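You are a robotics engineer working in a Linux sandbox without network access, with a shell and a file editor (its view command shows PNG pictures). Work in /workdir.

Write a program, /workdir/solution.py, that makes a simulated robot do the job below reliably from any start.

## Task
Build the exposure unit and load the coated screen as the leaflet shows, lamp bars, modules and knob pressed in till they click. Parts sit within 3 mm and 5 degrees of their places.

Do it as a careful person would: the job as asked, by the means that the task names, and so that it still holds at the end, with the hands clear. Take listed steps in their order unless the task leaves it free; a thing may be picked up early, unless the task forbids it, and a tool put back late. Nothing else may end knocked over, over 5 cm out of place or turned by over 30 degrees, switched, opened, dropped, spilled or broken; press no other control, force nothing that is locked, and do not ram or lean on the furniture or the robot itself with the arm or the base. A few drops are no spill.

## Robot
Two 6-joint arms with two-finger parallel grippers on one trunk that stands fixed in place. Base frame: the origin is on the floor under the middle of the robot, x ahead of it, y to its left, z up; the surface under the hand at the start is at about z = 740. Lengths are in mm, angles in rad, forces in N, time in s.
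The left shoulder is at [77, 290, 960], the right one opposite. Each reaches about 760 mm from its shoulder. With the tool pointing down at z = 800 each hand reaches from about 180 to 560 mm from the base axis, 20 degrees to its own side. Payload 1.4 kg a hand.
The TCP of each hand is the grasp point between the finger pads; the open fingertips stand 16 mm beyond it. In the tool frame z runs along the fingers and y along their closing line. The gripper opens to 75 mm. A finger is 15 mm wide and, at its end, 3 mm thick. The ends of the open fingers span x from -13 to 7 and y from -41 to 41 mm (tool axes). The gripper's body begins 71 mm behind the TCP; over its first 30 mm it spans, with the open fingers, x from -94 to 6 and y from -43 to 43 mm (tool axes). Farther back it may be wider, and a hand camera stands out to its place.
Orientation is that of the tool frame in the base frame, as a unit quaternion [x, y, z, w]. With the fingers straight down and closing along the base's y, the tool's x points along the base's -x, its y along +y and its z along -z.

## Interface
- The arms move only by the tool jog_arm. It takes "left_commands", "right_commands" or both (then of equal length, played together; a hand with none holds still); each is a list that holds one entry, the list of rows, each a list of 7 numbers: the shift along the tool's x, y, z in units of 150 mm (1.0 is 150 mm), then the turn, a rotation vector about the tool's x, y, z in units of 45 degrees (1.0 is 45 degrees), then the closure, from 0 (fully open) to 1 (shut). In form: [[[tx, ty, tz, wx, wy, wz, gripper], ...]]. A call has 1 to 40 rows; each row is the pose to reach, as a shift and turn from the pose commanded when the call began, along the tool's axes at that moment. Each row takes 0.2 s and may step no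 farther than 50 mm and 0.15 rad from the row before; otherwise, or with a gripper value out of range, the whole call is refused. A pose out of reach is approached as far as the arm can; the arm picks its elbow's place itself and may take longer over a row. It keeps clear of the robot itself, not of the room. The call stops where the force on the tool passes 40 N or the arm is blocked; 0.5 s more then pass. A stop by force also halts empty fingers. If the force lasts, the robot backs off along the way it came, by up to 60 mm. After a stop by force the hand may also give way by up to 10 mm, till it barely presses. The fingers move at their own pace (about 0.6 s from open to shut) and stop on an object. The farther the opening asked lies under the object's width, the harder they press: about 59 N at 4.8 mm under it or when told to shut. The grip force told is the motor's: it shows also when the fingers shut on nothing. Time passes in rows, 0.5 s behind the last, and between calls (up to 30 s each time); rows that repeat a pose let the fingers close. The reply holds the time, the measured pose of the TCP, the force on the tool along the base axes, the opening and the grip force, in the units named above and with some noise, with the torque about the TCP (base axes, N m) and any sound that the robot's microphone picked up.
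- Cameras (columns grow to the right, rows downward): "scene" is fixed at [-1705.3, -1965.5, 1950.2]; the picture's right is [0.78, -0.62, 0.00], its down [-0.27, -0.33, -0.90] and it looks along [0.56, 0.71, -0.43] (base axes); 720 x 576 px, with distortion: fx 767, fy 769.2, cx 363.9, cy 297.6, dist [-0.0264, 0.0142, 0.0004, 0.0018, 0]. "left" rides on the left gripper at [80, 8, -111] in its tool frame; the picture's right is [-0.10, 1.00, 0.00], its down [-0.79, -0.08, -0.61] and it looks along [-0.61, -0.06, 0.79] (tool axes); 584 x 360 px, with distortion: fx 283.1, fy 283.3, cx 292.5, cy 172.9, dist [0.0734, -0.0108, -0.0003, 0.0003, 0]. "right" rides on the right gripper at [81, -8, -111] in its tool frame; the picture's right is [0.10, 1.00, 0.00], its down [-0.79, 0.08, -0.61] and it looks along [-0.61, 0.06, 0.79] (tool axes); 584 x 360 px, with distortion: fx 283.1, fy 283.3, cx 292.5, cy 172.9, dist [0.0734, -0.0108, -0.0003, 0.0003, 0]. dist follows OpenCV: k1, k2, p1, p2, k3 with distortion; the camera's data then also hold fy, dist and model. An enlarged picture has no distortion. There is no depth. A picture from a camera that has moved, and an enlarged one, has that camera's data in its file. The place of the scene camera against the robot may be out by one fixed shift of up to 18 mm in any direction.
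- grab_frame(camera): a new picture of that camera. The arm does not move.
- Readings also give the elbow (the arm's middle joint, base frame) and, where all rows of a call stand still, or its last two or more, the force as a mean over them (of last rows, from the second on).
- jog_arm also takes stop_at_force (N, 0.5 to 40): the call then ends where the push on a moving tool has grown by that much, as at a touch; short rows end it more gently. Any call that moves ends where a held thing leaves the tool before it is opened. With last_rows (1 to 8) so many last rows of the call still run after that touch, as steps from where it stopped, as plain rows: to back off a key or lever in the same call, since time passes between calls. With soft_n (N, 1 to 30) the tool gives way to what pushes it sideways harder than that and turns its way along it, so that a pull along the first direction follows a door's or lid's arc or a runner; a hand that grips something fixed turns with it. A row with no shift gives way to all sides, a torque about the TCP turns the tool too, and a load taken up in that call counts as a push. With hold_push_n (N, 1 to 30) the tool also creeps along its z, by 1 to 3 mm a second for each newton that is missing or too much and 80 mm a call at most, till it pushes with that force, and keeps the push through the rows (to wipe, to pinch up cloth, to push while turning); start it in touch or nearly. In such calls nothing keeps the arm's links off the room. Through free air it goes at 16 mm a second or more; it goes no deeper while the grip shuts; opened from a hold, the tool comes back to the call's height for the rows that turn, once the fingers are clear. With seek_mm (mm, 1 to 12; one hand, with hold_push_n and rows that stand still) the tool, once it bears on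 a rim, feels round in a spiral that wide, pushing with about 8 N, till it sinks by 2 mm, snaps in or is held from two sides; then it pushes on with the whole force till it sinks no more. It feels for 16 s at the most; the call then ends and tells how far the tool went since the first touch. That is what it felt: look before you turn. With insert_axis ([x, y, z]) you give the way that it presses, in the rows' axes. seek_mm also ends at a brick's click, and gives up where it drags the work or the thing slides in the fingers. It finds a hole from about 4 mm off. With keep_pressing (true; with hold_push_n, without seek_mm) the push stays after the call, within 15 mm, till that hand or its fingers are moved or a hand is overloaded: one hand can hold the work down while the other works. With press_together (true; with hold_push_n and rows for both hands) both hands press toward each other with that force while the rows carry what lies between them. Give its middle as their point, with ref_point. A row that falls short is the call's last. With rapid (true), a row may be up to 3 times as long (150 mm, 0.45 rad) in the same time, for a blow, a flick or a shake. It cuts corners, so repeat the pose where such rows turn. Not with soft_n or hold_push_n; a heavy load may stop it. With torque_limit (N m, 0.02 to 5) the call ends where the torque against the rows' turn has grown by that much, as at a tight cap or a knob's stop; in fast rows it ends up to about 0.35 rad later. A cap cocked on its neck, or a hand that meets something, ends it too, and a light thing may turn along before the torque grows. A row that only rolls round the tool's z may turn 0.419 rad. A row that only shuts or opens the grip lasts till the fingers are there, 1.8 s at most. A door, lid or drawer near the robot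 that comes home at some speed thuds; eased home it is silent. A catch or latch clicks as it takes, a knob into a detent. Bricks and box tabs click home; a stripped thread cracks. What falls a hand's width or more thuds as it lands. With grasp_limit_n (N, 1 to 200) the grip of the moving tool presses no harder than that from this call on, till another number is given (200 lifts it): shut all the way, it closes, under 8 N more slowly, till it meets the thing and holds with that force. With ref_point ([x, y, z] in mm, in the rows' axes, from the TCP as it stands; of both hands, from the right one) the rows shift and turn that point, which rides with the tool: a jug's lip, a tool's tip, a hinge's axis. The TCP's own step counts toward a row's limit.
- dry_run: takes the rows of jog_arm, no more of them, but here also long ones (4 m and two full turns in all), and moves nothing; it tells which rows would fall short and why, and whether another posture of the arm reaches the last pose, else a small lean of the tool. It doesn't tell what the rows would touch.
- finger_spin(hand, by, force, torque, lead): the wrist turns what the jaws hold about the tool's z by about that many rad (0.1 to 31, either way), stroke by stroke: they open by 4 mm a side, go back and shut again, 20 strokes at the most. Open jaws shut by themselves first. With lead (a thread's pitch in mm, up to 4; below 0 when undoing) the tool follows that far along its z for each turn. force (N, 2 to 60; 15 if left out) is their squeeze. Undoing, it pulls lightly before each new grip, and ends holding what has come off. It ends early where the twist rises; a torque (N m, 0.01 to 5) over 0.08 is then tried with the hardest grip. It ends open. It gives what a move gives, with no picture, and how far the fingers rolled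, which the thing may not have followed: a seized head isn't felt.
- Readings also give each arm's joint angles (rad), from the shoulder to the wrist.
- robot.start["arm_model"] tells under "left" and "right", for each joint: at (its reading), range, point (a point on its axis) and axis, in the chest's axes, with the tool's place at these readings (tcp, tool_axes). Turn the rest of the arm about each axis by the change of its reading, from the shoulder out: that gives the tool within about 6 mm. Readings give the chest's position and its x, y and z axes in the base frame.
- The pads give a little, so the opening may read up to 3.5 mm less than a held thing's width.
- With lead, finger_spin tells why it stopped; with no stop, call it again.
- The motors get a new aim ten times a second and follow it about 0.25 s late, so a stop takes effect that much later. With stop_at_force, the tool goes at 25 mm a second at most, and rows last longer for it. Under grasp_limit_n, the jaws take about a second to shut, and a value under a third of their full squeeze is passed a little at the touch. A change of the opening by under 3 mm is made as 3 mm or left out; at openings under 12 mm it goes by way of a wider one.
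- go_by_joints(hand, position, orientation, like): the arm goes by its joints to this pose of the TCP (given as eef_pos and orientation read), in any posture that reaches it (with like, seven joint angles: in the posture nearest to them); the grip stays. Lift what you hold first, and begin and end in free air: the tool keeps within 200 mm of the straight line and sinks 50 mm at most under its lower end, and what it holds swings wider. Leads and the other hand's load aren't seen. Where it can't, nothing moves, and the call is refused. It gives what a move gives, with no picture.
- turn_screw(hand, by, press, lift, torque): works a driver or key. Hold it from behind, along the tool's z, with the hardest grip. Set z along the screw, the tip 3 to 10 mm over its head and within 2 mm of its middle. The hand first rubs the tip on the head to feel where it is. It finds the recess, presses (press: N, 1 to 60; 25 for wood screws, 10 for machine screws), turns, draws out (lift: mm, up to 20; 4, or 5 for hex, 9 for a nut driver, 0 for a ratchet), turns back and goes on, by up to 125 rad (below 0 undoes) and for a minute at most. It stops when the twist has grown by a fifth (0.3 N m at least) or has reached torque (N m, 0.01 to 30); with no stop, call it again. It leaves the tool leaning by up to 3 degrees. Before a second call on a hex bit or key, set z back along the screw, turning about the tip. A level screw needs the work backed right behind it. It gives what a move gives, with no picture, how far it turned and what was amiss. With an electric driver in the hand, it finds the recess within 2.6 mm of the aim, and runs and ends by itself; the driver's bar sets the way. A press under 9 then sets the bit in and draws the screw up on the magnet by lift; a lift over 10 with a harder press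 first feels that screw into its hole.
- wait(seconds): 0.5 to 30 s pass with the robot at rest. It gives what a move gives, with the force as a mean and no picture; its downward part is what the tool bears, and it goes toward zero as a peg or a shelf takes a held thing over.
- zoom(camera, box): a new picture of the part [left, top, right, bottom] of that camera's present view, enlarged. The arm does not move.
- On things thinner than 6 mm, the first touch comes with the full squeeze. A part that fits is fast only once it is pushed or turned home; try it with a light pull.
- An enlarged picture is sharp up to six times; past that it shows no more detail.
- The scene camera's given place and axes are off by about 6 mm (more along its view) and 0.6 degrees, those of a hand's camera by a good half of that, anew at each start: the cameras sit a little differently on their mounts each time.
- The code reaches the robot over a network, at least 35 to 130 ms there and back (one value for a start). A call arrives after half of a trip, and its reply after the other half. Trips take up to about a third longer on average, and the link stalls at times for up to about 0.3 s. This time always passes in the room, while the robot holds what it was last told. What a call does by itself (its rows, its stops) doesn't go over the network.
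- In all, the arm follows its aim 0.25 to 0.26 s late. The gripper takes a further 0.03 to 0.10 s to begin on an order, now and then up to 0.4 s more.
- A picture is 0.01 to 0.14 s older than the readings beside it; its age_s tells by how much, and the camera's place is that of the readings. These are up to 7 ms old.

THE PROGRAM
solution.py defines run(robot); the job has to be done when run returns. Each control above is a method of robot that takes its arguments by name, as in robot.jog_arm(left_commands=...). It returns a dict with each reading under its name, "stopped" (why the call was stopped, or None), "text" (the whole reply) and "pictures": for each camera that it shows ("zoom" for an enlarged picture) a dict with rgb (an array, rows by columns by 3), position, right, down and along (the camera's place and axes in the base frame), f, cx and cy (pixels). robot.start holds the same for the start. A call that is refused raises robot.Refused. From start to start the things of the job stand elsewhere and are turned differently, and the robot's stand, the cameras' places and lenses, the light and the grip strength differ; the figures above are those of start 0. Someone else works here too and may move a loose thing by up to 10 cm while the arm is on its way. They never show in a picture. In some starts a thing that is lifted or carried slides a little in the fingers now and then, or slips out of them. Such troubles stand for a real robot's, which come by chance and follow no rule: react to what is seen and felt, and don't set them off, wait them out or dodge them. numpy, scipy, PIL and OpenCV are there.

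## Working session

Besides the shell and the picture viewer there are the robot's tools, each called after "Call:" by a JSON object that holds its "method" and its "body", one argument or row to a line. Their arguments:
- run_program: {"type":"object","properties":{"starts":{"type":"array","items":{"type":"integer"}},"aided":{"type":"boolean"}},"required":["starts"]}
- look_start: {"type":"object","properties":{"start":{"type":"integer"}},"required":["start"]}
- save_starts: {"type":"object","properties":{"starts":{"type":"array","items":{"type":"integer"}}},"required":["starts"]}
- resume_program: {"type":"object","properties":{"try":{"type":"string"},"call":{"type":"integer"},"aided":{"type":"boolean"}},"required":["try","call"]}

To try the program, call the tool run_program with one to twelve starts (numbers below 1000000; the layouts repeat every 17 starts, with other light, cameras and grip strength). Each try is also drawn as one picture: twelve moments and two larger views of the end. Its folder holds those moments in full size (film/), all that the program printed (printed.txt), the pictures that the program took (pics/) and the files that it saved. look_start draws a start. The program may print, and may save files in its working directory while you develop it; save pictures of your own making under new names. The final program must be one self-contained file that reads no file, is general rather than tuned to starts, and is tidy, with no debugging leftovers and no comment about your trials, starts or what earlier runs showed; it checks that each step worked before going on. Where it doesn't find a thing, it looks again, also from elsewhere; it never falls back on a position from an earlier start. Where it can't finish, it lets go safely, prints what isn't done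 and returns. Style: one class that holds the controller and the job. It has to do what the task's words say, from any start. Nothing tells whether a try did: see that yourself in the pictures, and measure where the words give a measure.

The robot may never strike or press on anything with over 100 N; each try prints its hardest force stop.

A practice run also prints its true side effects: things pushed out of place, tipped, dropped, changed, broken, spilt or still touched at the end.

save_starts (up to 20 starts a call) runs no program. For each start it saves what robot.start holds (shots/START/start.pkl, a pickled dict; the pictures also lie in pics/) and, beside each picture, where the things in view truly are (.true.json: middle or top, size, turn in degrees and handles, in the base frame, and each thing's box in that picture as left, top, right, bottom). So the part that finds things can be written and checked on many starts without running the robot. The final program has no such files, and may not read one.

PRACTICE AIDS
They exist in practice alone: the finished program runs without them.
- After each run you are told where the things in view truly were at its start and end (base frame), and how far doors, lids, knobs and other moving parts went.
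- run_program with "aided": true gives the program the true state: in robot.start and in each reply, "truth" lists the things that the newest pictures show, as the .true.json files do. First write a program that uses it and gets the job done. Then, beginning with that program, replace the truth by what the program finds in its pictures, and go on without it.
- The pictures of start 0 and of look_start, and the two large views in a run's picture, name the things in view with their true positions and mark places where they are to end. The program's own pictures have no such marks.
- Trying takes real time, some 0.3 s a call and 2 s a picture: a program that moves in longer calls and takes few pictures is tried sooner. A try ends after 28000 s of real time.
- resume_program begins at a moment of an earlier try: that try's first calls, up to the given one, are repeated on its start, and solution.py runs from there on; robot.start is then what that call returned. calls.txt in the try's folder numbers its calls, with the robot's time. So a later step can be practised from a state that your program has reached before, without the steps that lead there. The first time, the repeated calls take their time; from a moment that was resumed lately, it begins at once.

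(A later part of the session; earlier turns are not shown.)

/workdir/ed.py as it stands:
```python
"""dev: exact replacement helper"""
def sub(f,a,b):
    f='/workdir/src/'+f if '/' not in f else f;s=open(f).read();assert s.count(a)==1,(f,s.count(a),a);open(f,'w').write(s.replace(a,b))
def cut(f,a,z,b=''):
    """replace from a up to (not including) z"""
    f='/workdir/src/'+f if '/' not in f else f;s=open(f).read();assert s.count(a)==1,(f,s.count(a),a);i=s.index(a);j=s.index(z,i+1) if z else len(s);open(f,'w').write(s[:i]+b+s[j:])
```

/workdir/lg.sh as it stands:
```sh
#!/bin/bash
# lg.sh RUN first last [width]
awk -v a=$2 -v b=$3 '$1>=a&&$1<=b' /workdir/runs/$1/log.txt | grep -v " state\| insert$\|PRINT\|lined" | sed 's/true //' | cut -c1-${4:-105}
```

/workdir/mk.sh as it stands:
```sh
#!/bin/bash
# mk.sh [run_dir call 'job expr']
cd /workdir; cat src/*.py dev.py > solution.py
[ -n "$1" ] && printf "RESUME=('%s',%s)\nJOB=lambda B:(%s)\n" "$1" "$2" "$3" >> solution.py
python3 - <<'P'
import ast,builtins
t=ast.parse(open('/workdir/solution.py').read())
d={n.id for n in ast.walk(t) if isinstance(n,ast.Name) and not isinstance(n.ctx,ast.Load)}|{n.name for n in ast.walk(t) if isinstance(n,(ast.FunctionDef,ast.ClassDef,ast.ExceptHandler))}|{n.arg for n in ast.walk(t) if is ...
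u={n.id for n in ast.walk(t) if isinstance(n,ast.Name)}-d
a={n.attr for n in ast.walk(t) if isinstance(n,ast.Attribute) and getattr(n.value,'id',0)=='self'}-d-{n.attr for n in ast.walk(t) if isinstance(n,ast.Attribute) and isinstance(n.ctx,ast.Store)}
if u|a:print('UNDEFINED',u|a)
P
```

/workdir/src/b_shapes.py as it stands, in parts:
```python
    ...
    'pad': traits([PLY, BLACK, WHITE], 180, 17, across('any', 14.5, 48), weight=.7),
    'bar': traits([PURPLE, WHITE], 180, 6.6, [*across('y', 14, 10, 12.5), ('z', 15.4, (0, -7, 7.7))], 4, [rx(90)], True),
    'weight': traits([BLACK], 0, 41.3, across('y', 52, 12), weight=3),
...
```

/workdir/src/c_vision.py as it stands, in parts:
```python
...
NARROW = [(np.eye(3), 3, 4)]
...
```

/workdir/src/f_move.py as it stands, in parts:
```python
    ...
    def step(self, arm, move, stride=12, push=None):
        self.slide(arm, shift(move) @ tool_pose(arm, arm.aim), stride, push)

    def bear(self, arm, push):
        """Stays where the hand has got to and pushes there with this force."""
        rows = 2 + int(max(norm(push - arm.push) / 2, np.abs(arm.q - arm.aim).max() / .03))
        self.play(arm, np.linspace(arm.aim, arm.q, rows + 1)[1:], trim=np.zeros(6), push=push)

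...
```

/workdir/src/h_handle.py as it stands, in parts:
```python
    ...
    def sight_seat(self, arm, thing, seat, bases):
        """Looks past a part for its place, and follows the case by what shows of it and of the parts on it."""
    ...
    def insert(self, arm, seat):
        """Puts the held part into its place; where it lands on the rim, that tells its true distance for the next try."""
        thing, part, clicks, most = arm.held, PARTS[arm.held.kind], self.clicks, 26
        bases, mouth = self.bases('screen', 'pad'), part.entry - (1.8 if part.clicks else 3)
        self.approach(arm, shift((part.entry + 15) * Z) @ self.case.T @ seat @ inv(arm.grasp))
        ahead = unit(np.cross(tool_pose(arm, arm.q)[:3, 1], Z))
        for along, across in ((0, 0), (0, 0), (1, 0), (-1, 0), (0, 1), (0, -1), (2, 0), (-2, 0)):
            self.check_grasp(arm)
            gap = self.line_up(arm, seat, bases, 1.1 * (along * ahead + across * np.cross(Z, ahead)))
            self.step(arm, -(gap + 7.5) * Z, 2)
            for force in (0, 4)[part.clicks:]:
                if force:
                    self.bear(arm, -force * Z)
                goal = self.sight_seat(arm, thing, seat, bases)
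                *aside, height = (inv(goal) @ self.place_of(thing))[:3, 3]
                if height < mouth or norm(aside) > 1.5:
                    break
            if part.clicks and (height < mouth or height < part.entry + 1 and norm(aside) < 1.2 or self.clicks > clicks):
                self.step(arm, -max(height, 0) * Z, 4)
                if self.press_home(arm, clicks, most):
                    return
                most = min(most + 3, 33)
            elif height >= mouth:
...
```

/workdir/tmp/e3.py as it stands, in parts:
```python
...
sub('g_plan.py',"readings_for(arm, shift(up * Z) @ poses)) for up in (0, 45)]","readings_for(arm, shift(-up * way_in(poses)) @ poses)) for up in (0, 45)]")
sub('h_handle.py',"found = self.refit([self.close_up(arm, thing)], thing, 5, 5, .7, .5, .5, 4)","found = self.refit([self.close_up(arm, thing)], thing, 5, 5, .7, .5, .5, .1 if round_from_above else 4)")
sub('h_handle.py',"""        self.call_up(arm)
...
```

```bash
cd /workdir; sed -i "s/\*across('y', 14, 10, 12.5)/*across('y', 14, .5, 10, 12.5)/" src/b_shapes.py; a=$(grep "plan pad" runs/024_start1/log.txt | tail -1 | cut -d' ' -f1); ./lg.sh 024_start1 $a 9999 150 | grep -v "correct\|refit\|picked" | head -60
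```

```text
1164 inspect pad 0.86 [503.3 74.5 853.8] y-90.8 T11.0 [506 75 851] y89 T11
1164 plan pad 3.0 l@[497 73 879] tilt23 ask8 m16 -> l@[499 78 869] tilt14 ask0 m8
1171 grasp 0.97 n76 [-1.7 -0.1 -0.7 0.3 -0.1 -0.5]
1176 see 0.99/1.00 [-2.5 0.4 32.6 -0.3 -0.1 -0.8] [503 77 874] y89 T1
1178 see 0.95/0.89 [0.9 -0.9 22.8 -0.3 0 -0.2] [506 77 863] y89 T1
1180 see 0.97/1.00 [-1.4 0.3 19 -0.3 0.3 0] [505 78 860] y90 T1
1182 see 0.98/1.00 [2.3 -0.3 23.1 0.1 -0.2 0.1] [508 77 864] y90 T2
1184 see 0.98/1.00 [-1.4 0.4 17.3 0.1 0.3 0] [505 78 859] y90 T1
1186 see 0.97/1.00 [-1.6 0.3 20.7 -0.1 0.3 -0] [505 78 862] y90 T1
1188 see 0.98/0.98 [-0.4 -0.4 20.8 -0.2 -0 0] [506 77 862] y90 T1
1190 see 0.93/0.96 [2 -0.6 12.8 -0.3 -0.3 0.3] [507 77 854] y90 T1
1191 see 0.95/0.90 [3.2 -2.3 12.8 0.7 -1.3 0.6] [507 77 854] y90 T1
1193 see 1.00/0.90 [2.2 -1.1 3.2 0.8 -1.3 0.5] [506 78 844] y90 T1
1196 see 0.99/0.91 [2.6 -0.3 2.2 0.7 -2 0.5] [506 78 843] y90 T1
1201 see 0.97/0.89 [-2.2 1.8 1.2 0.7 -1.1 0.7] [502 80 843] y90 T0
1206 grasp 0.96 n75 [3.3 0.3 -4.1 -0.4 -0.1 -0.2]
1206 see 0.96/0.90 [0.4 0.9 5.9 0.6 -1.3 0.6] [503 78 843] y90 T0
1212 stack screen [0.3 -1.1] [1 0.3] pad [0.3 -3.1 1.9] true [2 -0.7] 0.84
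1219 grasp 1.00 n100 [-1.4 -0.2 -0.4 -0.4 0 -0]
1220 see 0.80/0.94 [-4.5 -0.3 0.7 0.5 -0.1 0.6] [502 79 843] y90 T0
1225 see 0.70/0.93 [-1.8 -2.2 0.8 0.4 -0 0.3] [505 77 843] y90 T0
1230 see 0.76/0.94 [-1.1 -1.2 0.8 0.3 -0.1 0.4] [506 78 843] y90 T0
1235 see 0.78/0.95 [-0.3 -0.8 0.8 0.2 -0.1 0.4] [506 79 843] y90 T0
1241 stack screen [0.3 0.2] [2 0.3] pad [1.2 0.8 1.2] true [1 2.3] 0.83
1241 plan weight 6.9 r@[620 -378 767] tilt22 ask3 m16 -> r@[502 74 853] tilt37 ask0 m8
1251 grasp 0.74 n67 [-0.6 0.2 -0.3 -0 0.3 -0]
1257 see 0.82/0.99 [2.2 1.4 60.3 0.3 -0.1 -0.7] [507 80 905] y18 T0
1259 see 0.89/0.99 [0.1 0.6 45.5 0.1 0.1 -0.2] [505 80 890] y18 T0
1261 see 0.91/1.00 [0.7 1 38.5 0.4 -0.6 0.2] [505 81 883] y18 T0
1262 bear -4 [-3.5 -8.7 8 -4.5 1.1 -0.7] [501 73 852] y18 T5 F -2.5
1263 see 0.78/0.97 [0.1 -2.2 7.2 -4.3 1.6 -0.2] [501 73 852] y18 T5
1264 see 0.85/1.00 [-4 -5.5 7.1 -4.4 1.2 -0.1] [501 73 852] y18 T5
1267 see 0.83/1.00 [-3 -2.2 8.7 -3.4 1.6 0.2] [502 77 854] y18 T4
1272 see 0.82/1.00 [5.4 11.6 40.1 1.7 -1.1 0.9] [510 90 885] y19 T2
1274 see 0.84/1.00 [5.3 11.8 40.2 3.1 -1.9 0.9] [510 90 885] y19 T3
1276 see 0.85/0.92 [5.3 12.1 40.6 4.3 -2.7 1.1] [510 90 885] y19 T5
1278 see 0.86/0.93 [4.9 12.7 39.9 5.5 -4.1 1.2] [509 90 885] y19 T5
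1280 see 0.89/0.94 [3.9 14.2 39.4 6.9 -5.4 1.3] [509 90 885] y21 T6
1282 see 0.88/0.99 [3.4 15.3 39.1 8.4 -6.4 1.8] [508 91 885] y22 T7
1284 see 0.88/0.99 [3.1 16.1 39 9.6 -7.1 2.2] [507 91 885] y24 T8
1286 grasp 0.64 n66 [-3.2 0.1 3 0 0 0]
1286 see 0.64/0.99 [1.1 16.4 32.7 10.4 -7.2 2.8] [505 89 884] y32 T9
1288 see 0.63/0.80 [4.8 7.9 30.3 11.5 -5.5 3.6] [505 88 884] y32 T9
1290 see 0.64/0.82 [0.9 5.3 32.9 12.7 -9 3.7] [504 87 884] y33 T10
1298 SETBACK in check_seated the weight does not sit in its place
1300 case [501.1 39.5 740] y-90.4 T0.0 [503 40 759] y-91 T0
1300 find_again
1306 inspect weight 0.62 [492.9 73.4 846.4] y-110.3 T0.3 [497 74 845] y18 T0
1337 inspect weight 0.17 [396.9 179.1 800.5] y-41.2 T145.9 [497 74 845] y18 T0
1344 inspect weight 0.26 [523.1 -40.8 828.9] y-30.6 T143.2 [497 74 845] y18 T0
1350 inspect weight 0.18 [204.8 -226.8 755.4] y-35.8 T163.0 [497 74 845] y18 T0
1356 inspect weight 0.25 [414.5 -46.3 802.8] y17.6 T35.0 [497 74 845] y18 T0
1400 inspect weight 0.45 [506.9 -63 796] y1.7 T180.0 [497 74 845] y18 T0
1406 inspect weight 0.44 [521 -51.9 793.8] y-27.1 T18.2 [497 74 845] y18 T0
1430 inspect weight 0.52 [524.6 -55.5 805.3] y-70.1 T43.9 [497 74 845] y18 T0
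1437 inspect weight 0.24 [202.1 162 760.7] y-59.2 T155.7 [497 74 845] y18 T0
1443 inspect weight 0.21 [204.6 260.7 759.3] y-1.7 T20.3 [497 74 845] y18 T0
1449 inspect weight 0.19 [404.1 167.9 832] y52.7 T112.9 [497 74 845] y18 T0
1487 SETBACK in fit_one a weight is not to be found
1489 case [500.6 37.4 740] y-90.5 T0.0 [503 40 759] y-91 T0
```

```bash
cd /workdir; cat > tmp/e5.py <<'E'
import sys;sys.path.insert(0,'/workdir')
from ed import *
cut('h_handle.py',"            self.step(arm, -(gap + 7.5) * Z, 2)","                goal = self.sight_seat(arm, thing, seat, bases)\n                *aside",'''            for depth in (gap + 7.5, 3, 3)[:1 if part.clicks else 3]:
                self.step(arm, -depth * Z, 2)
                if part.clicks:
                    self.bear(arm, -4 * Z)
''')
E
python3 tmp/e5.py; ./mk.sh
cat sm.py
```

```text
"""sm.py RUN_glob [all]: one line a plan; without 'all' only odd ones"""
import sys,glob,re
for d in sorted(glob.glob(f'/workdir/runs/{sys.argv[1]}'),key=lambda d:int(d.split('start')[1])):
    L=open(d+'/log.txt').read().split('\n');rows=[];cur=None
    for l in L:
        w=l.split()
        if len(w)<2:continue
        if w[1] in('plan','move_case'):cur=dict(h=re.sub(r' ask0| m16| m8|\[|\]','',l.replace('plan ','').replace('tilt','t')),see=0,peck=0,F=0,x=[],snap='');rows.append(cur)
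        if not cur:cur=dict(h='0 survey',see=0,peck=0,F=0,x=[],snap='');rows.append(cur)
        if w[1]=='see':cur['see']+=1
        if w[1]=='lined':cur['peck']+=1
        if w[1]=='bear':cur['F']=max(cur['F'],-int(w[2]))
        if 'heard: snap' in l:cur['snap']+='*'
        elif w[1].startswith('>>'):cur['x'].append(w[0]+' '+' '.join(w[2:])[2:70])
        if w[1]=='SETBACK':cur['x'].append(w[0]+' SB '+' '.join(w[4:])[:44])
        if w[1]=='stack':cur['x'].append(l)
        if w[0]=='Traceback' or 'Error' in w[0]:cur['x'].append(l)
    print('==',d.split('/')[-1],L[-2],'plans',len(rows)-1,'snaps',sum(len(r['snap']) for r in rows))
    for r in rows:
        if len(sys.argv)>2 or r['x'] or r['peck']>2:print(' ',r['h'],'| s%d p%d F%d%s'%(r['see'],r['peck'],r['F'],r['snap']),'; '.join(r['x']))
```

Call:
{"method": "run_program", "body": {
  "starts": [18,20,21,22,23,26,28,32,33,30,25,17],
  "aided": true
}}

```text
start 18: the program ran to its end; ended at 1786 s after 1077 calls; force stops 0; side effects: none; picture: runs/025_start18/film.png
truly, at the start (base frame, mm): exposure unit case middle [533.0, 40.0, 759.0], turned -92.0 degrees; corner post middle [368.0, 211.0, 771.0], turned -28.0 degrees; corner post middle [290.0, 237.0, 780.0], turned -17.0 degrees; corner post middle [482.0, 241.0, 780.0], turned 17.0 degrees; corner post middle [415.0, 195.0, 748.0], turned 6.0 degrees; framed glass pane middle [552.0, 382.0, 755.0], turned 7.0 degrees; coated screen middle [363.0, 396.0, 758.0], turned -84.0 degrees; pressure pad middle [570.0, -190.0, 780.0], turned -90.0 degrees; ring weight middle [624.0, -380.0, 757.0], turned -143.0 degrees; lamp bar middle [485.0, -190.0, 757.0], turned -90.0 degrees; lamp bar middle [319.0, -135.0, 757.0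], turned -32.0 degrees; lamp bar middle [369.0, -311.0, 757.0], turned 180.0 degrees; lamp bar middle [422.0, -398.0, 747.0], turned -10.0 degrees; lamp driver middle [498.0, -306.0, 764.0], turned 47.0 degrees; cooling fan middle [343.0, -261.0, 758.0], turned -174.0 degrees; switch module middle [445.0, -191.0, 760.0], turned -173.0 degrees
truly, at the end (base frame, mm): exposure unit case middle [509.0, 39.0, 759.0], turned -91.0 degrees; corner post middle [440.0, 166.0, 783.0], turned -95.0 degrees; corner post middle [581.0, 164.0, 783.0], turned -124.0 degrees; corner post middle [437.0, -6.0, 783.0], turned 47.0 degrees; corner post middle [579.0, -8.0, 783.0], turned -25.0 degrees; framed glass pane middle [510.0, 78.0, 813.0], turned -91.0 degrees; coated screen middle [511.0, 79.0, 819.0], turned 89.0 degrees; pressure pad middle [509.0, 77.0, 843.0], turned 89.0 degrees; ring weight middle [508.0, 78.0, 845.0], turned 32.0 degrees; lamp bar middle [527.0, 79.0, 760.0], turned -91.0 degrees; lamp bar middle [455.0, 80.0, 760.0], turned 89.0 degrees; lamp bar middle [491.0, 79.0, 760.0], turned -91.0 degrees; lamp driver middle [575.0, -62.0, 781.0], turned 89.0 degrees; cooling fan middle [519.0, -61.0, 775.0], turned -91.0 degrees; switch module middle [445.0, -42.0, 778.0], turned -91.0 degrees; red peg middle [320.0, -450.0, 748.0], turned -20.0 degrees
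The unit is built and the screen is loaded.

start 20: the program ran to its end; ended at 1457 s after 899 calls; force stops 0; side effects: none; picture: runs/025_start20/film.png
truly, at the start (base frame, mm): exposure unit case middle [482.0, 48.0, 759.0], turned -94.0 degrees; corner post middle [387.0, 280.0, 780.0], turned 60.0 degrees; corner post middle [436.0, 266.0, 780.0], turned -89.0 degrees; corner post middle [314.0, 384.0, 771.0], turned -28.0 degrees; corner post middle [316.0, 233.0, 771.0], turned 72.0 degrees; framed glass pane middle [587.0, 412.0, 755.0], turned -79.0 degrees; coated screen middle [408.0, 393.0, 758.0], turned -89.0 degrees; pressure pad middle [623.0, -194.0, 780.0], turned -89.0 degrees; ring weight middle [658.0, -320.0, 760.0], turned -12.0 degrees; lamp bar middle [538.0, -196.0, 757.0], turned -89.0 degrees; lamp bar middle [338.0, -146.0, 757.0], turned 103.0 degrees; lamp bar middle [450.0, -198.0, 757.0], turned -89.0 degrees; lamp bar middle [406.0, -198.0, 757.0], turned -89.0 degrees; lamp driver middle [337.0, -379.0, 764.0], turned -176.0 degrees; cooling fan middle [481.0, -293.0, 758.0], turned -179.0 degrees; switch module middle [554.0, -330.0, 760.0], turned -94.0 degrees
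truly, at the end (base frame, mm): exposure unit case middle [456.0, 52.0, 759.0], turned -93.0 degrees; corner post middle [524.0, 2.0, 783.0], turned 43.0 degrees; corner post middle [382.0, 10.0, 783.0], turned -144.0 degrees; corner post middle [534.0, 174.0, 783.0], turned -169.0 degrees; corner post middle [392.0, 182.0, 783.0], turned -3.0 degrees; framed glass pane middle [459.0, 93.0, 813.0], turned -93.0 degrees; coated screen middle [459.0, 93.0, 819.0], turned 87.0 degrees; pressure pad middle [459.0, 94.0, 843.0], turned 89.0 degrees; ring weight middle [459.0, 93.0, 845.0], turned -87.0 degrees; lamp bar middle [404.0, 95.0, 760.0], turned -93.0 degrees; lamp bar middle [512.0, 89.0, 760.0], turned 87.0 degrees; lamp bar middle [476.0, 91.0, 760.0], turned -93.0 degrees; lamp bar middle [440.0, 93.0, 760.0], turned -93.0 degrees; lamp driver middle [518.0, -52.0, 781.0], turned -93.0 degrees; cooling fan middle [462.0, -49.0, 775.0], turned -3.0 degrees; switch module middle [389.0, -26.0, 778.0], turned 177.0 degrees
The unit is built and the screen is loaded.

start 21: the program ran to its end; ended at 1343 s after 820 calls; force stops 0; side effects: none; picture: runs/025_start21/film.png
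truly, at the start (base frame, mm): exposure unit case middle [450.0, 50.0, 759.0], turned -90.0 degrees; corner post middle [486.0, 290.0, 780.0], turned -39.0 degrees; corner post middle [302.0, 214.0, 771.0], turned 21.0 degrees; corner post middle [558.0, 318.0, 780.0], turned 60.0 degrees; corner post middle [393.0, 247.0, 780.0], turned -155.0 degrees; framed glass pane middle [570.0, 450.0, 755.0], turned 83.0 degrees; coated screen middle [333.0, 453.0, 758.0], turned 101.0 degrees; pressure pad middle [577.0, -174.0, 780.0], turned 83.0 degrees; ring weight middle [533.0, -330.0, 760.0], turned 11.0 degrees; lamp bar middle [479.0, -192.0, 757.0], turned -90.0 degrees; lamp bar middle [435.0, -192.0, 757.0], turned -90.0 degrees; lamp bar middle [391.0, -193.0, 757.0], turned -90.0 degrees; lamp bar middle [310.0, -154.0, 757.0], turned -180.0 degrees; lamp driver middle [311.0, -382.0, 762.0], turned -49.0 degrees; cooling fan middle [430.0, -385.0, 755.0], turned 68.0 degrees; switch module middle [368.0, -286.0, 760.0], turned 35.0 degrees
truly, at the end (base frame, mm): exposure unit case middle [423.0, 57.0, 759.0], turned -89.0 degrees; corner post middle [495.0, 12.0, 783.0], turned -78.0 degrees; corner post middle [353.0, 10.0, 783.0], turned -55.0 degrees; corner post middle [350.0, 182.0, 783.0], turned 19.0 degrees; framed glass pane middle [423.0, 98.0, 813.0], turned 91.0 degrees; coated screen middle [424.0, 98.0, 819.0], turned -89.0 degrees; pressure pad middle [423.0, 97.0, 843.0], turned 91.0 degrees; ring weight middle [423.0, 98.0, 845.0], turned 82.0 degrees; lamp bar middle [404.0, 97.0, 760.0], turned -89.0 degrees; lamp bar middle [440.0, 97.0, 760.0], turned -89.0 degrees; lamp bar middle [476.0, 98.0, 760.0], turned -89.0 degrees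; lamp bar middle [368.0, 96.0, 760.0], turned -89.0 degrees; lamp driver middle [492.0, -42.0, 781.0], turned 91.0 degrees; cooling fan middle [436.0, -43.0, 775.0], turned -179.0 degrees; switch module middle [362.0, -26.0, 778.0], turned 91.0 degrees; timer knob middle [363.0, -66.0, 776.0], turned -135.0 degrees
The unit is built and the screen is loaded.

start 22: the program ran to its end; ended at 2384 s after 1543 calls; force stops 0; side effects: none; picture: runs/025_start22/film.png
truly, at the start (base frame, mm): exposure unit case middle [530.0, 210.0, 759.0], turned -89.0 degrees; corner post middle [546.0, 413.0, 780.0], turned -19.0 degrees; corner post middle [670.0, 360.0, 771.0], turned 53.0 degrees; corner post middle [385.0, 362.0, 771.0], turned -106.0 degrees; corner post middle [454.0, 469.0, 780.0], turned 171.0 degrees; framed glass pane middle [650.0, 562.0, 755.0], turned -172.0 degrees; coated screen middle [377.0, 588.0, 758.0], turned -109.0 degrees; pressure pad middle [617.0, -39.0, 780.0], turned -92.0 degrees; ring weight middle [644.0, -224.0, 759.0], turned 135.0 degrees; lamp bar middle [297.0, -177.0, 747.0], turned -88.0 degrees; lamp bar middle [513.0, -14.0, 757.0], turned 62.0 degrees; lamp bar middle [444.0, -31.0, 757.0], turned -92.0 degrees; lamp bar middle [340.0, -10.0, 757.0], turned -144.0 degrees; lamp driver middle [674.0, -151.0, 763.0], turned 8.0 degrees; cooling fan middle [407.0, -218.0, 756.0], turned -78.0 degrees; switch module middle [560.0, -160.0, 760.0], turned -21.0 degrees
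truly, at the end (base frame, mm): exposure unit case middle [506.0, 211.0, 759.0], turned -89.0 degrees; corner post middle [432.0, 336.0, 783.0], turned -154.0 degrees; corner post middle [435.0, 164.0, 783.0], turned -13.0 degrees; corner post middle [577.0, 167.0, 783.0], turned -11.0 degrees; corner post middle [574.0, 338.0, 783.0], turned -21.0 degrees; framed glass pane middle [505.0, 250.0, 813.0], turned -89.0 degrees; coated screen middle [505.0, 249.0, 819.0], turned -89.0 degrees; pressure pad middle [505.0, 251.0, 843.0], turned -89.0 degrees; ring weight middle [505.0, 252.0, 845.0], turned 176.0 degrees; lamp bar middle [523.0, 252.0, 760.0], turned -89.0 degrees; lamp bar middle [487.0, 251.0, 760.0], turned 91.0 degrees; lamp bar middle [451.0, 250.0, 760.0], turned -89.0 degrees; lamp driver middle [576.0, 113.0, 781.0], turned 92.0 degrees; cooling fan middle [520.0, 111.0, 775.0], turned 91.0 degrees; switch module middle [445.0, 128.0, 778.0], turned 91.0 degrees; timer knob middle [446.0, 88.0, 776.0], turned 63.0 degrees
The unit is built and the screen is loaded.

start 23: the program ran to its end; ended at 1645 s after 986 calls; force stops 0; side effects: none; picture: runs/025_start23/film.png
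truly, at the start (base frame, mm): exposure unit case middle [531.0, -1.0, 759.0], turned -90.0 degrees; corner post middle [561.0, 147.0, 770.0], turned -128.0 degrees; corner post middle [311.0, 226.0, 771.0], turned -44.0 degrees; corner post middle [310.0, 342.0, 771.0], turned 170.0 degrees; corner post middle [517.0, 146.0, 770.0], turned -13.0 degrees; framed glass pane middle [590.0, 295.0, 755.0], turned -90.0 degrees; coated screen middle [405.0, 330.0, 758.0], turned -90.0 degrees; pressure pad middle [614.0, -263.0, 780.0], turned -94.0 degrees; ring weight middle [592.0, -413.0, 760.0], turned -150.0 degrees; lamp bar middle [332.0, -176.0, 757.0], turned 118.0 degrees; lamp bar middle [482.0, -280.0, 757.0], turned 74.0 degrees; lamp bar middle [534.0, -271.0, 757.0], turned -103.0 degrees; lamp bar middle [407.0, -282.0, 757.0], turned -98.0 degrees; lamp driver middle [526.0, -388.0, 764.0], turned -94.0 degrees; cooling fan middle [466.0, -402.0, 758.0], turned 93.0 degrees; switch module middle [361.0, -406.0, 760.0], turned 112.0 degrees
truly, at the end (base frame, mm): exposure unit case middle [500.0, 6.0, 759.0], turned -90.0 degrees; corner post middle [571.0, -39.0, 783.0], turned -123.0 degrees; corner post middle [570.0, 133.0, 783.0], turned -90.0 degrees; corner post middle [428.0, 132.0, 783.0], turned 119.0 degrees; corner post middle [429.0, -40.0, 783.0], turned -42.0 degrees; framed glass pane middle [500.0, 46.0, 813.0], turned -90.0 degrees; coated screen middle [501.0, 46.0, 819.0], turned -89.0 degrees; pressure pad middle [500.0, 45.0, 843.0], turned 91.0 degrees; ring weight middle [500.0, 46.0, 845.0], turned -88.0 degrees; lamp bar middle [554.0, 47.0, 760.0], turned 91.0 degrees; lamp bar middle [446.0, 46.0, 760.0], turned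 90.0 degrees; lamp bar middle [518.0, 47.0, 760.0], turned -90.0 degrees; lamp bar middle [482.0, 46.0, 760.0], turned 90.0 degrees; lamp driver middle [568.0, -93.0, 781.0], turned 90.0 degrees; cooling fan middle [512.0, -94.0, 775.0], turned 0.0 degrees; timer knob middle [438.0, -116.0, 776.0], turned 142.0 degrees
The unit is built and the screen is loaded.

start 26: the program ran to its end; ended at 1669 s after 1031 calls; force stops 0; side effects: none; picture: runs/025_start26/film.png
truly, at the start (base frame, mm): exposure unit case middle [509.0, 236.0, 759.0], turned 0.0 degrees; corner post middle [634.0, 416.0, 780.0], turned 71.0 degrees; corner post middle [594.0, 378.0, 780.0], turned -70.0 degrees; corner post middle [334.0, 266.0, 771.0], turned -17.0 degrees; corner post middle [409.0, 344.0, 767.0], turned -125.0 degrees; framed glass pane middle [617.0, 578.0, 755.0], turned -41.0 degrees; coated screen middle [378.0, 532.0, 758.0], turned -116.0 degrees; pressure pad middle [617.0, -51.0, 780.0], turned -89.0 degrees; ring weight middle [622.0, -223.0, 760.0], turned 101.0 degrees; lamp bar middle [532.0, -54.0, 757.0], turned -89.0 degrees; lamp bar middle [490.0, -65.0, 757.0], turned 85.0 degrees; lamp bar middle [444.0, -56.0, 757.0], turned -89.0 degrees; lamp bar middle [400.0, -57.0, 757.0], turned -89.0 degrees; lamp driver middle [460.0, -166.0, 764.0], turned 147.0 degrees; cooling fan middle [330.0, -22.0, 758.0], turned 13.0 degrees; switch module middle [443.0, -231.0, 760.0], turned 138.0 degrees
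truly, at the end (base frame, mm): exposure unit case middle [513.0, 238.0, 759.0], turned 0.0 degrees; corner post middle [559.0, 167.0, 783.0], turned 168.0 degrees; corner post middle [387.0, 309.0, 783.0], turned 173.0 degrees; corner post middle [387.0, 167.0, 783.0], turned -89.0 degrees; corner post middle [559.0, 309.0, 783.0], turned -54.0 degrees; framed glass pane middle [474.0, 239.0, 813.0], turned 0.0 degrees; coated screen middle [475.0, 238.0, 819.0], turned -179.0 degrees; pressure pad middle [475.0, 238.0, 843.0], turned -180.0 degrees; ring weight middle [475.0, 239.0, 845.0], turned -63.0 degrees; lamp bar middle [473.0, 292.0, 760.0], turned 180.0 degrees; lamp bar middle [473.0, 256.0, 760.0], turned 0.0 degrees; lamp bar middle [473.0, 220.0, 760.0], turned 0.0 degrees; lamp bar middle [473.0, 184.0, 760.0], turned 0.0 degrees; lamp driver middle [613.0, 306.0, 781.0], turned -179.0 degrees; cooling fan middle [613.0, 250.0, 775.0], turned 90.0 degrees; switch module middle [595.0, 176.0, 778.0], turned 180.0 degrees
The unit is built and the screen is loaded.

start 28: the program ran to its end; ended at 2258 s after 1449 calls; force stops 0; side effects: none; picture: runs/025_start28/film.png
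truly, at the start (base frame, mm): exposure unit case middle [567.0, 105.0, 759.0], turned -88.0 degrees; corner post middle [453.0, 320.0, 780.0], turned -74.0 degrees; corner post middle [393.0, 269.0, 771.0], turned -54.0 degrees; corner post middle [334.0, 417.0, 780.0], turned 66.0 degrees; corner post middle [338.0, 372.0, 780.0], turned 92.0 degrees; framed glass pane middle [602.0, 517.0, 755.0], turned 44.0 degrees; coated screen middle [378.0, 533.0, 758.0], turned 97.0 degrees; pressure pad middle [605.0, -144.0, 780.0], turned -87.0 degrees; ring weight middle [575.0, -330.0, 759.0], turned 76.0 degrees; lamp bar middle [520.0, -149.0, 757.0], turned -87.0 degrees; lamp bar middle [340.0, -58.0, 754.0], turned -90.0 degrees; lamp bar middle [432.0, -154.0, 757.0], turned -87.0 degrees; lamp bar middle [388.0, -157.0, 757.0], turned -87.0 degrees; lamp driver middle [328.0, -321.0, 764.0], turned -167.0 degrees; cooling fan middle [497.0, -282.0, 758.0], turned 3.0 degrees; switch module middle [468.0, -330.0, 760.0], turned 58.0 degrees
truly, at the end (base frame, mm): exposure unit case middle [542.0, 105.0, 759.0], turned -86.0 degrees; corner post middle [474.0, 55.0, 783.0], turned 88.0 degrees; corner post middle [605.0, 236.0, 783.0], turned -32.0 degrees; corner post middle [616.0, 64.0, 783.0], turned 60.0 degrees; corner post middle [463.0, 226.0, 783.0], turned 61.0 degrees; framed glass pane middle [541.0, 145.0, 813.0], turned -86.0 degrees; coated screen middle [540.0, 146.0, 819.0], turned -87.0 degrees; pressure pad middle [406.0, 167.0, 794.0], turned 93.0 degrees; ring weight middle [575.0, -330.0, 759.0], turned 76.0 degrees; lamp bar middle [558.0, 146.0, 760.0], turned -86.0 degrees; lamp bar middle [594.0, 149.0, 760.0], turned 94.0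 degrees; lamp bar middle [522.0, 144.0, 760.0], turned -86.0 degrees; lamp bar middle [486.0, 142.0, 760.0], turned -86.0 degrees; lamp driver middle [616.0, 10.0, 781.0], turned -86.0 degrees; cooling fan middle [561.0, 6.0, 775.0], turned 4.0 degrees; switch module middle [486.0, 20.0, 778.0], turned 94.0 degrees
Giving up.
Not in place: 1 x pad, 1 x weight

start 32: the program ran to its end; ended at 2463 s after 1592 calls; force stops 0; side effects: none; picture: runs/025_start32/film.png
truly, at the start (base frame, mm): exposure unit case middle [488.0, 47.0, 759.0], turned 90.0 degrees; corner post middle [319.0, 213.0, 771.0], turned 151.0 degrees; corner post middle [525.0, 238.0, 780.0], turned -114.0 degrees; corner post middle [491.0, 288.0, 780.0], turned -56.0 degrees; corner post middle [425.0, 294.0, 780.0], turned -31.0 degrees; framed glass pane middle [582.0, 428.0, 755.0], turned 132.0 degrees; coated screen middle [353.0, 408.0, 758.0], turned -94.0 degrees; pressure pad middle [567.0, -191.0, 780.0], turned -87.0 degrees; ring weight middle [637.0, -306.0, 758.0], turned -31.0 degrees; lamp bar middle [482.0, -195.0, 757.0], turned -87.0 degrees; lamp bar middle [420.0, -220.0, 757.0], turned 54.0 degrees; lamp bar middle [301.0, -139.0, 757.0], turned 110.0 degrees; lamp bar middle [350.0, -201.0, 757.0], turned -87.0 degrees; lamp driver middle [508.0, -297.0, 764.0], turned 22.0 degrees; cooling fan middle [388.0, -308.0, 758.0], turned -168.0 degrees; switch module middle [293.0, -321.0, 760.0], turned -96.0 degrees
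truly, at the end (base frame, mm): exposure unit case middle [463.0, 43.0, 759.0], turned 90.0 degrees; corner post middle [392.0, 89.0, 783.0], turned -130.0 degrees; corner post middle [392.0, -83.0, 783.0], turned -28.0 degrees; corner post middle [534.0, -82.0, 783.0], turned 36.0 degrees; corner post middle [534.0, 90.0, 783.0], turned 125.0 degrees; framed glass pane middle [464.0, 4.0, 813.0], turned 90.0 degrees; coated screen middle [462.0, 2.0, 819.0], turned 90.0 degrees; pressure pad middle [464.0, 0.0, 843.0], turned 91.0 degrees; ring weight middle [492.0, 22.0, 858.0], turned -172.0 degrees; lamp bar middle [517.0, 3.0, 760.0], turned -90.0 degrees; lamp bar middle [409.0, 3.0, 760.0], turned 90.0 degrees; lamp bar middle [481.0, 3.0, 760.0], turned 90.0 degrees; lamp bar middle [445.0, 3.0, 760.0], turned -90.0 degrees; lamp driver middle [394.0, 143.0, 781.0], turned 90.0 degrees; cooling fan middle [450.0, 143.0, 775.0], turned 90.0 degrees; switch module middle [524.0, 125.0, 778.0], turned -90.0 degrees
Giving up.
Not in place: 1 x weight

start 33: the program ran to its end; ended at 1498 s after 894 calls; force stops 0; side effects: none; picture: runs/025_start33/film.png
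truly, at the start (base frame, mm): exposure unit case middle [542.0, 5.0, 759.0], turned -86.0 degrees; corner post middle [500.0, 268.0, 780.0], turned 70.0 degrees; corner post middle [419.0, 209.0, 780.0], turned -71.0 degrees; corner post middle [488.0, 229.0, 780.0], turned -56.0 degrees; corner post middle [542.0, 285.0, 780.0], turned 87.0 degrees; framed glass pane middle [615.0, 401.0, 755.0], turned -11.0 degrees; coated screen middle [398.0, 394.0, 758.0], turned 166.0 degrees; pressure pad middle [605.0, -235.0, 780.0], turned -89.0 degrees; ring weight middle [449.0, -384.0, 760.0], turned -53.0 degrees; lamp bar middle [520.0, -237.0, 757.0], turned -89.0 degrees; lamp bar middle [476.0, -238.0, 757.0], turned -89.0 degrees; lamp bar middle [432.0, -238.0, 757.0], turned -89.0 degrees; lamp bar middle [333.0, -210.0, 757.0], turned -130.0 degrees; lamp driver middle [561.0, -345.0, 764.0], turned 44.0 degrees; cooling fan middle [684.0, -422.0, 753.0], turned -49.0 degrees; switch module middle [579.0, -439.0, 752.0], turned 169.0 degrees
truly, at the end (base frame, mm): exposure unit case middle [517.0, 4.0, 759.0], turned -85.0 degrees; corner post middle [578.0, 135.0, 783.0], turned -97.0 degrees; corner post middle [591.0, -37.0, 783.0], turned -77.0 degrees; corner post middle [436.0, 124.0, 783.0], turned -2.0 degrees; corner post middle [450.0, -48.0, 783.0], turned -2.0 degrees; framed glass pane middle [515.0, 44.0, 813.0], turned -86.0 degrees; coated screen middle [515.0, 44.0, 819.0], turned 95.0 degrees; pressure pad middle [515.0, 43.0, 843.0], turned -86.0 degrees; ring weight middle [514.0, 44.0, 845.0], turned -130.0 degrees; lamp bar middle [496.0, 42.0, 760.0], turned 95.0 degrees; lamp bar middle [532.0, 45.0, 760.0], turned -85.0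 degrees; lamp bar middle [460.0, 39.0, 760.0], turned -85.0 degrees; lamp bar middle [568.0, 48.0, 760.0], turned -85.0 degrees; lamp driver middle [593.0, -91.0, 781.0], turned 95.0 degrees; cooling fan middle [537.0, -95.0, 775.0], turned -175.0 degrees; red peg middle [370.0, -500.0, 748.0], turned -20.0 degrees
The unit is built and the screen is loaded.

start 30: the program ran to its end; ended at 1771 s after 1115 calls; force stops 0; side effects: none; picture: runs/025_start30/film.png
truly, at the start (base frame, mm): exposure unit case middle [425.0, 42.0, 759.0], turned 20.0 degrees; corner post middle [345.0, 178.0, 748.0], turned -4.0 degrees; corner post middle [593.0, 216.0, 780.0], turned -119.0 degrees; corner post middle [493.0, 210.0, 780.0], turned -88.0 degrees; corner post middle [393.0, 322.0, 780.0], turned -15.0 degrees; framed glass pane middle [584.0, 410.0, 755.0], turned -141.0 degrees; coated screen middle [352.0, 463.0, 758.0], turned 179.0 degrees; pressure pad middle [626.0, -263.0, 779.0], turned 175.0 degrees; ring weight middle [610.0, -378.0, 758.0], turned 168.0 degrees; lamp bar middle [528.0, -236.0, 757.0], turned -83.0 degrees; lamp bar middle [437.0, -201.0, 757.0], turned -96.0 degrees; lamp bar middle [393.0, -196.0, 757.0], turned -96.0 degrees; lamp bar middle [414.0, -320.0, 757.0], turned -178.0 degrees; lamp driver middle [306.0, -316.0, 764.0], turned -115.0 degrees; cooling fan middle [403.0, -373.0, 758.0], turned 167.0 degrees; switch module middle [339.0, -401.0, 752.0], turned -16.0 degrees
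truly, at the end (base frame, mm): exposure unit case middle [425.0, 42.0, 759.0], turned 20.0 degrees; corner post middle [493.0, -9.0, 783.0], turned 174.0 degrees; corner post middle [332.0, -68.0, 783.0], turned 54.0 degrees; corner post middle [283.0, 65.0, 783.0], turned -11.0 degrees; framed glass pane middle [389.0, 28.0, 813.0], turned -160.0 degrees; coated screen middle [390.0, 27.0, 819.0], turned -160.0 degrees; pressure pad middle [390.0, 29.0, 843.0], turned -160.0 degrees; ring weight middle [389.0, 30.0, 845.0], turned 8.0 degrees; lamp bar middle [407.0, -23.0, 760.0], turned -159.0 degrees; lamp driver middle [496.0, 140.0, 781.0], turned 20.0 degrees; cooling fan middle [515.0, 87.0, 775.0], turned -160.0 degrees; switch module middle [524.0, 12.0, 778.0], turned -69.0 degrees; timer knob middle [561.0, 26.0, 776.0], turned 82.0 degrees; red peg middle [320.0, -450.0, 748.0], turned -20.0 degrees; red peg middle [320.0, -531.0, 748.0], turned 7.0 degrees; red peg middle [320.0, -606.0, 748.0], turned -8.0 degrees
The unit is built and the screen is loaded.

start 25: the program ran to its end; ended at 2182 s after 1313 calls; force stops 0; side effects: none; picture: runs/025_start25/film.png
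truly, at the start (base frame, mm): exposure unit case middle [500.0, 50.0, 759.0], turned -90.0 degrees; corner post middle [349.0, 205.0, 771.0], turned 64.0 degrees; corner post middle [386.0, 268.0, 780.0], turned -143.0 degrees; corner post middle [461.0, 211.0, 771.0], turned 88.0 degrees; corner post middle [563.0, 290.0, 780.0], turned 106.0 degrees; framed glass pane middle [606.0, 419.0, 755.0], turned -15.0 degrees; coated screen middle [397.0, 435.0, 758.0], turned 72.0 degrees; pressure pad middle [621.0, -219.0, 780.0], turned -93.0 degrees; ring weight middle [387.0, -366.0, 760.0], turned -171.0 degrees; lamp bar middle [537.0, -215.0, 757.0], turned -93.0 degrees; lamp bar middle [493.0, -213.0, 757.0], turned -93.0 degrees; lamp bar middle [449.0, -211.0, 757.0], turned -93.0 degrees; lamp bar middle [341.0, -194.0, 757.0], turned -89.0 degrees; lamp driver middle [401.0, -240.0, 764.0], turned -103.0 degrees; cooling fan middle [662.0, -371.0, 758.0], turned -147.0 degrees; switch module middle [517.0, -350.0, 760.0], turned -155.0 degrees
truly, at the end (base frame, mm): exposure unit case middle [474.0, 56.0, 759.0], turned -90.0 degrees; corner post middle [544.0, 182.0, 783.0], turned 164.0 degrees; corner post middle [402.0, 181.0, 783.0], turned -149.0 degrees; corner post middle [403.0, 10.0, 783.0], turned 23.0 degrees; corner post middle [545.0, 10.0, 783.0], turned 60.0 degrees; framed glass pane middle [475.0, 95.0, 813.0], turned -90.0 degrees; coated screen middle [475.0, 95.0, 819.0], turned -90.0 degrees; pressure pad middle [475.0, 95.0, 843.0], turned -90.0 degrees; ring weight middle [475.0, 94.0, 845.0], turned 88.0 degrees; lamp bar middle [528.0, 96.0, 760.0], turned -90.0 degrees; lamp bar middle [492.0, 96.0, 760.0], turned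 -90.0 degrees; lamp bar middle [456.0, 96.0, 760.0], turned -90.0 degrees; lamp bar middle [420.0, 96.0, 760.0], turned -90.0 degrees; lamp driver middle [542.0, -44.0, 781.0], turned -89.0 degrees; cooling fan middle [486.0, -44.0, 775.0], turned 1.0 degrees; switch module middle [412.0, -26.0, 778.0], turned -90.0 degrees
The unit is built and the screen is loaded.

start 17: the program ran to its end; ended at 1710 s after 1043 calls; force stops 0; side effects: none; picture: runs/025_start17/film.png
truly, at the start (base frame, mm): exposure unit case middle [464.0, 43.0, 759.0], turned -92.0 degrees; corner post middle [509.0, 194.0, 767.0], turned 175.0 degrees; corner post middle [381.0, 253.0, 780.0], turned -90.0 degrees; corner post middle [298.0, 181.0, 748.0], turned -171.0 degrees; corner post middle [290.0, 234.0, 780.0], turned -90.0 degrees; framed glass pane middle [592.0, 409.0, 755.0], turned -39.0 degrees; coated screen middle [349.0, 394.0, 758.0], turned -135.0 degrees; pressure pad middle [570.0, -190.0, 780.0], turned -90.0 degrees; ring weight middle [418.0, -314.0, 760.0], turned -16.0 degrees; lamp bar middle [485.0, -190.0, 757.0], turned -90.0 degrees; lamp bar middle [441.0, -190.0, 757.0], turned -90.0 degrees; lamp bar middle [397.0, -190.0, 757.0], turned -90.0 degrees; lamp bar middle [302.0, -247.0, 757.0], turned 179.0 degrees; lamp driver middle [637.0, -384.0, 758.0], turned -149.0 degrees; cooling fan middle [266.0, -359.0, 756.0], turned -161.0 degrees; switch module middle [520.0, -347.0, 760.0], turned -56.0 degrees
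truly, at the end (base frame, mm): exposure unit case middle [436.0, 49.0, 759.0], turned -91.0 degrees; corner post middle [368.0, 177.0, 783.0], turned 156.0 degrees; corner post middle [365.0, 5.0, 783.0], turned 79.0 degrees; corner post middle [506.0, 2.0, 783.0], turned -156.0 degrees; corner post middle [510.0, 174.0, 783.0], turned -58.0 degrees; framed glass pane middle [438.0, 89.0, 813.0], turned -91.0 degrees; coated screen middle [439.0, 89.0, 819.0], turned 89.0 degrees; pressure pad middle [439.0, 89.0, 843.0], turned 89.0 degrees; ring weight middle [439.0, 89.0, 845.0], turned 40.0 degrees; lamp bar middle [491.0, 88.0, 760.0], turned -91.0 degrees; lamp bar middle [419.0, 90.0, 760.0], turned -91.0 degrees; lamp bar middle [383.0, 90.0, 760.0], turned -91.0 degrees; lamp bar middle [455.0, 89.0, 760.0], turned -91.0 degrees; lamp driver middle [502.0, -52.0, 781.0], turned -91.0 degrees; cooling fan middle [446.0, -51.0, 775.0], turned -2.0 degrees; switch module middle [373.0, -32.0, 778.0], turned -1.0 degrees
The unit is built and the screen is loaded.
```

```bash
cd /workdir; mkdir -p old/v025; cp src/*.py old/v025/; python3 sm.py '025_*' | sed 's/ stack screen.*//' | grep -v "p1 F0 [0-9]*$" | cut -c1-210
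```

```text
== 025_start17 1043 end; cpu 237 plans 24 snaps 8
  772 post 0.8 r@342 -260 790 t7 -> r@418 3 794 t7 | s17 p3 F0 
== 025_start18 1077 end; cpu 205 plans 28 snaps 8
== 025_start20 899 end; cpu 158 plans 20 snaps 8
== 025_start21 820 end; cpu 152 plans 19 snaps 8
== 025_start22 1543 end; cpu 245 plans 39 snaps 8
  625 bar 1.3 l@385 -98 768 t7 -> l@442 258 772 t7 | s0 p0 F0 629 SB the bar is no longer where it was
  927 post 0.8 l@381 -17 790 t7 -> l@457 346 794 t7 | s0 p0 F0 930 SB the post is no longer where it was
  1227 pad 0.8 l@402 -60 807 t7 -> l@494 259 869 t7 | s7 p1 F0 1262 SB the pad does not sit in its place
== 025_start23 986 end; cpu 197 plans 23 snaps 8
== 025_start25 1313 end; cpu 290 plans 24 snaps 8
  497 fan 8.5 r@663 -374 775 t17 ask17 m18 -> r@411 -50 793 t7 | s0 p0 F0 503 SB the fingers did not get the fan
== 025_start26 1031 end; cpu 197 plans 28 snaps 8
  187 post 7.2 l@402 345 775 t13 ask1 -> l@332 37 779 t37 STAGE | s0 p0 F0 190 SB the post is no longer where it was
  599 post 0.9 l@359 -114 790 t7 -> l@306 310 794 t7 | s0 p0 F0 602 SB the post is no longer where it was
== 025_start28 1449 end; cpu 282 plans 22 snaps 8
  306 bar 3.3 l@377 -68 760 t7 -> l@405 147 772 t7 | s0 p0 F0 316 stopped in row 3 (left hand): the held thing left the tool; the comm; 316 SB the left arm was stopped (stopped in row 3 (
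  784 pad 2.1 l@365 67 798 t15 -> l@539 146 869 t14 | s0 p0 F0 796 stopped in row 4 (left hand): the held thing left the tool; the comm; 796 SB the left arm was stopped (stopped in row 4 (; 1002 SB a pad is not
== 025_start30 1115 end; cpu 238 plans 23 snaps 8
  417 fan 3.0 l@298 171 767 t14 -> l@510 83 793 t14 | s0 p0 F0 421 SB the fan is no longer where it was
  850 screen 1.0 l@321 516 779 t7 -> l@336 65 838 t7 | s15 p2 F0 912
  951 weight 8.8 r@606 -385 771 t19 -> r@338 157 759 t37 STAGE | s0 p0 F0 962 stopped in row 4 (right hand): the held thing left the tool; the com; 962 SB the right arm was stopped (stopped in row 4 
== 025_start32 1592 end; cpu 264 plans 23 snaps 8
  341 fan 4.3 r@376 -311 775 t7 -> r@330 143 793 t7 | s0 p0 F0 345 SB the fan is no longer where it was
  842 weight 0.9 r@388 -299 770 t14 -> r@451 5 854 t14 | s16 p1 F0 891 SB the weight does not sit in its place; 1071 SB a weight is not to be found; 1163 SB a weight is not to be found
  1196 weight 1.5 r@480 -14 855 t14 -> r@446 4 854 t14 | s18 p1 F0 1252 SB the weight does not sit in its place; 1425 SB a weight is not to be found; 1505 SB a weight is not to be found; 1591 SB a weight is not
== 025_start33 894 end; cpu 167 plans 22 snaps 8
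  439 switch 16.7 r@580 -444 760 t40 ask1 m18 -> r@518 -384 769 t40 STAGE | s0 p0 F0 445 SB the fingers did not get the switch
```

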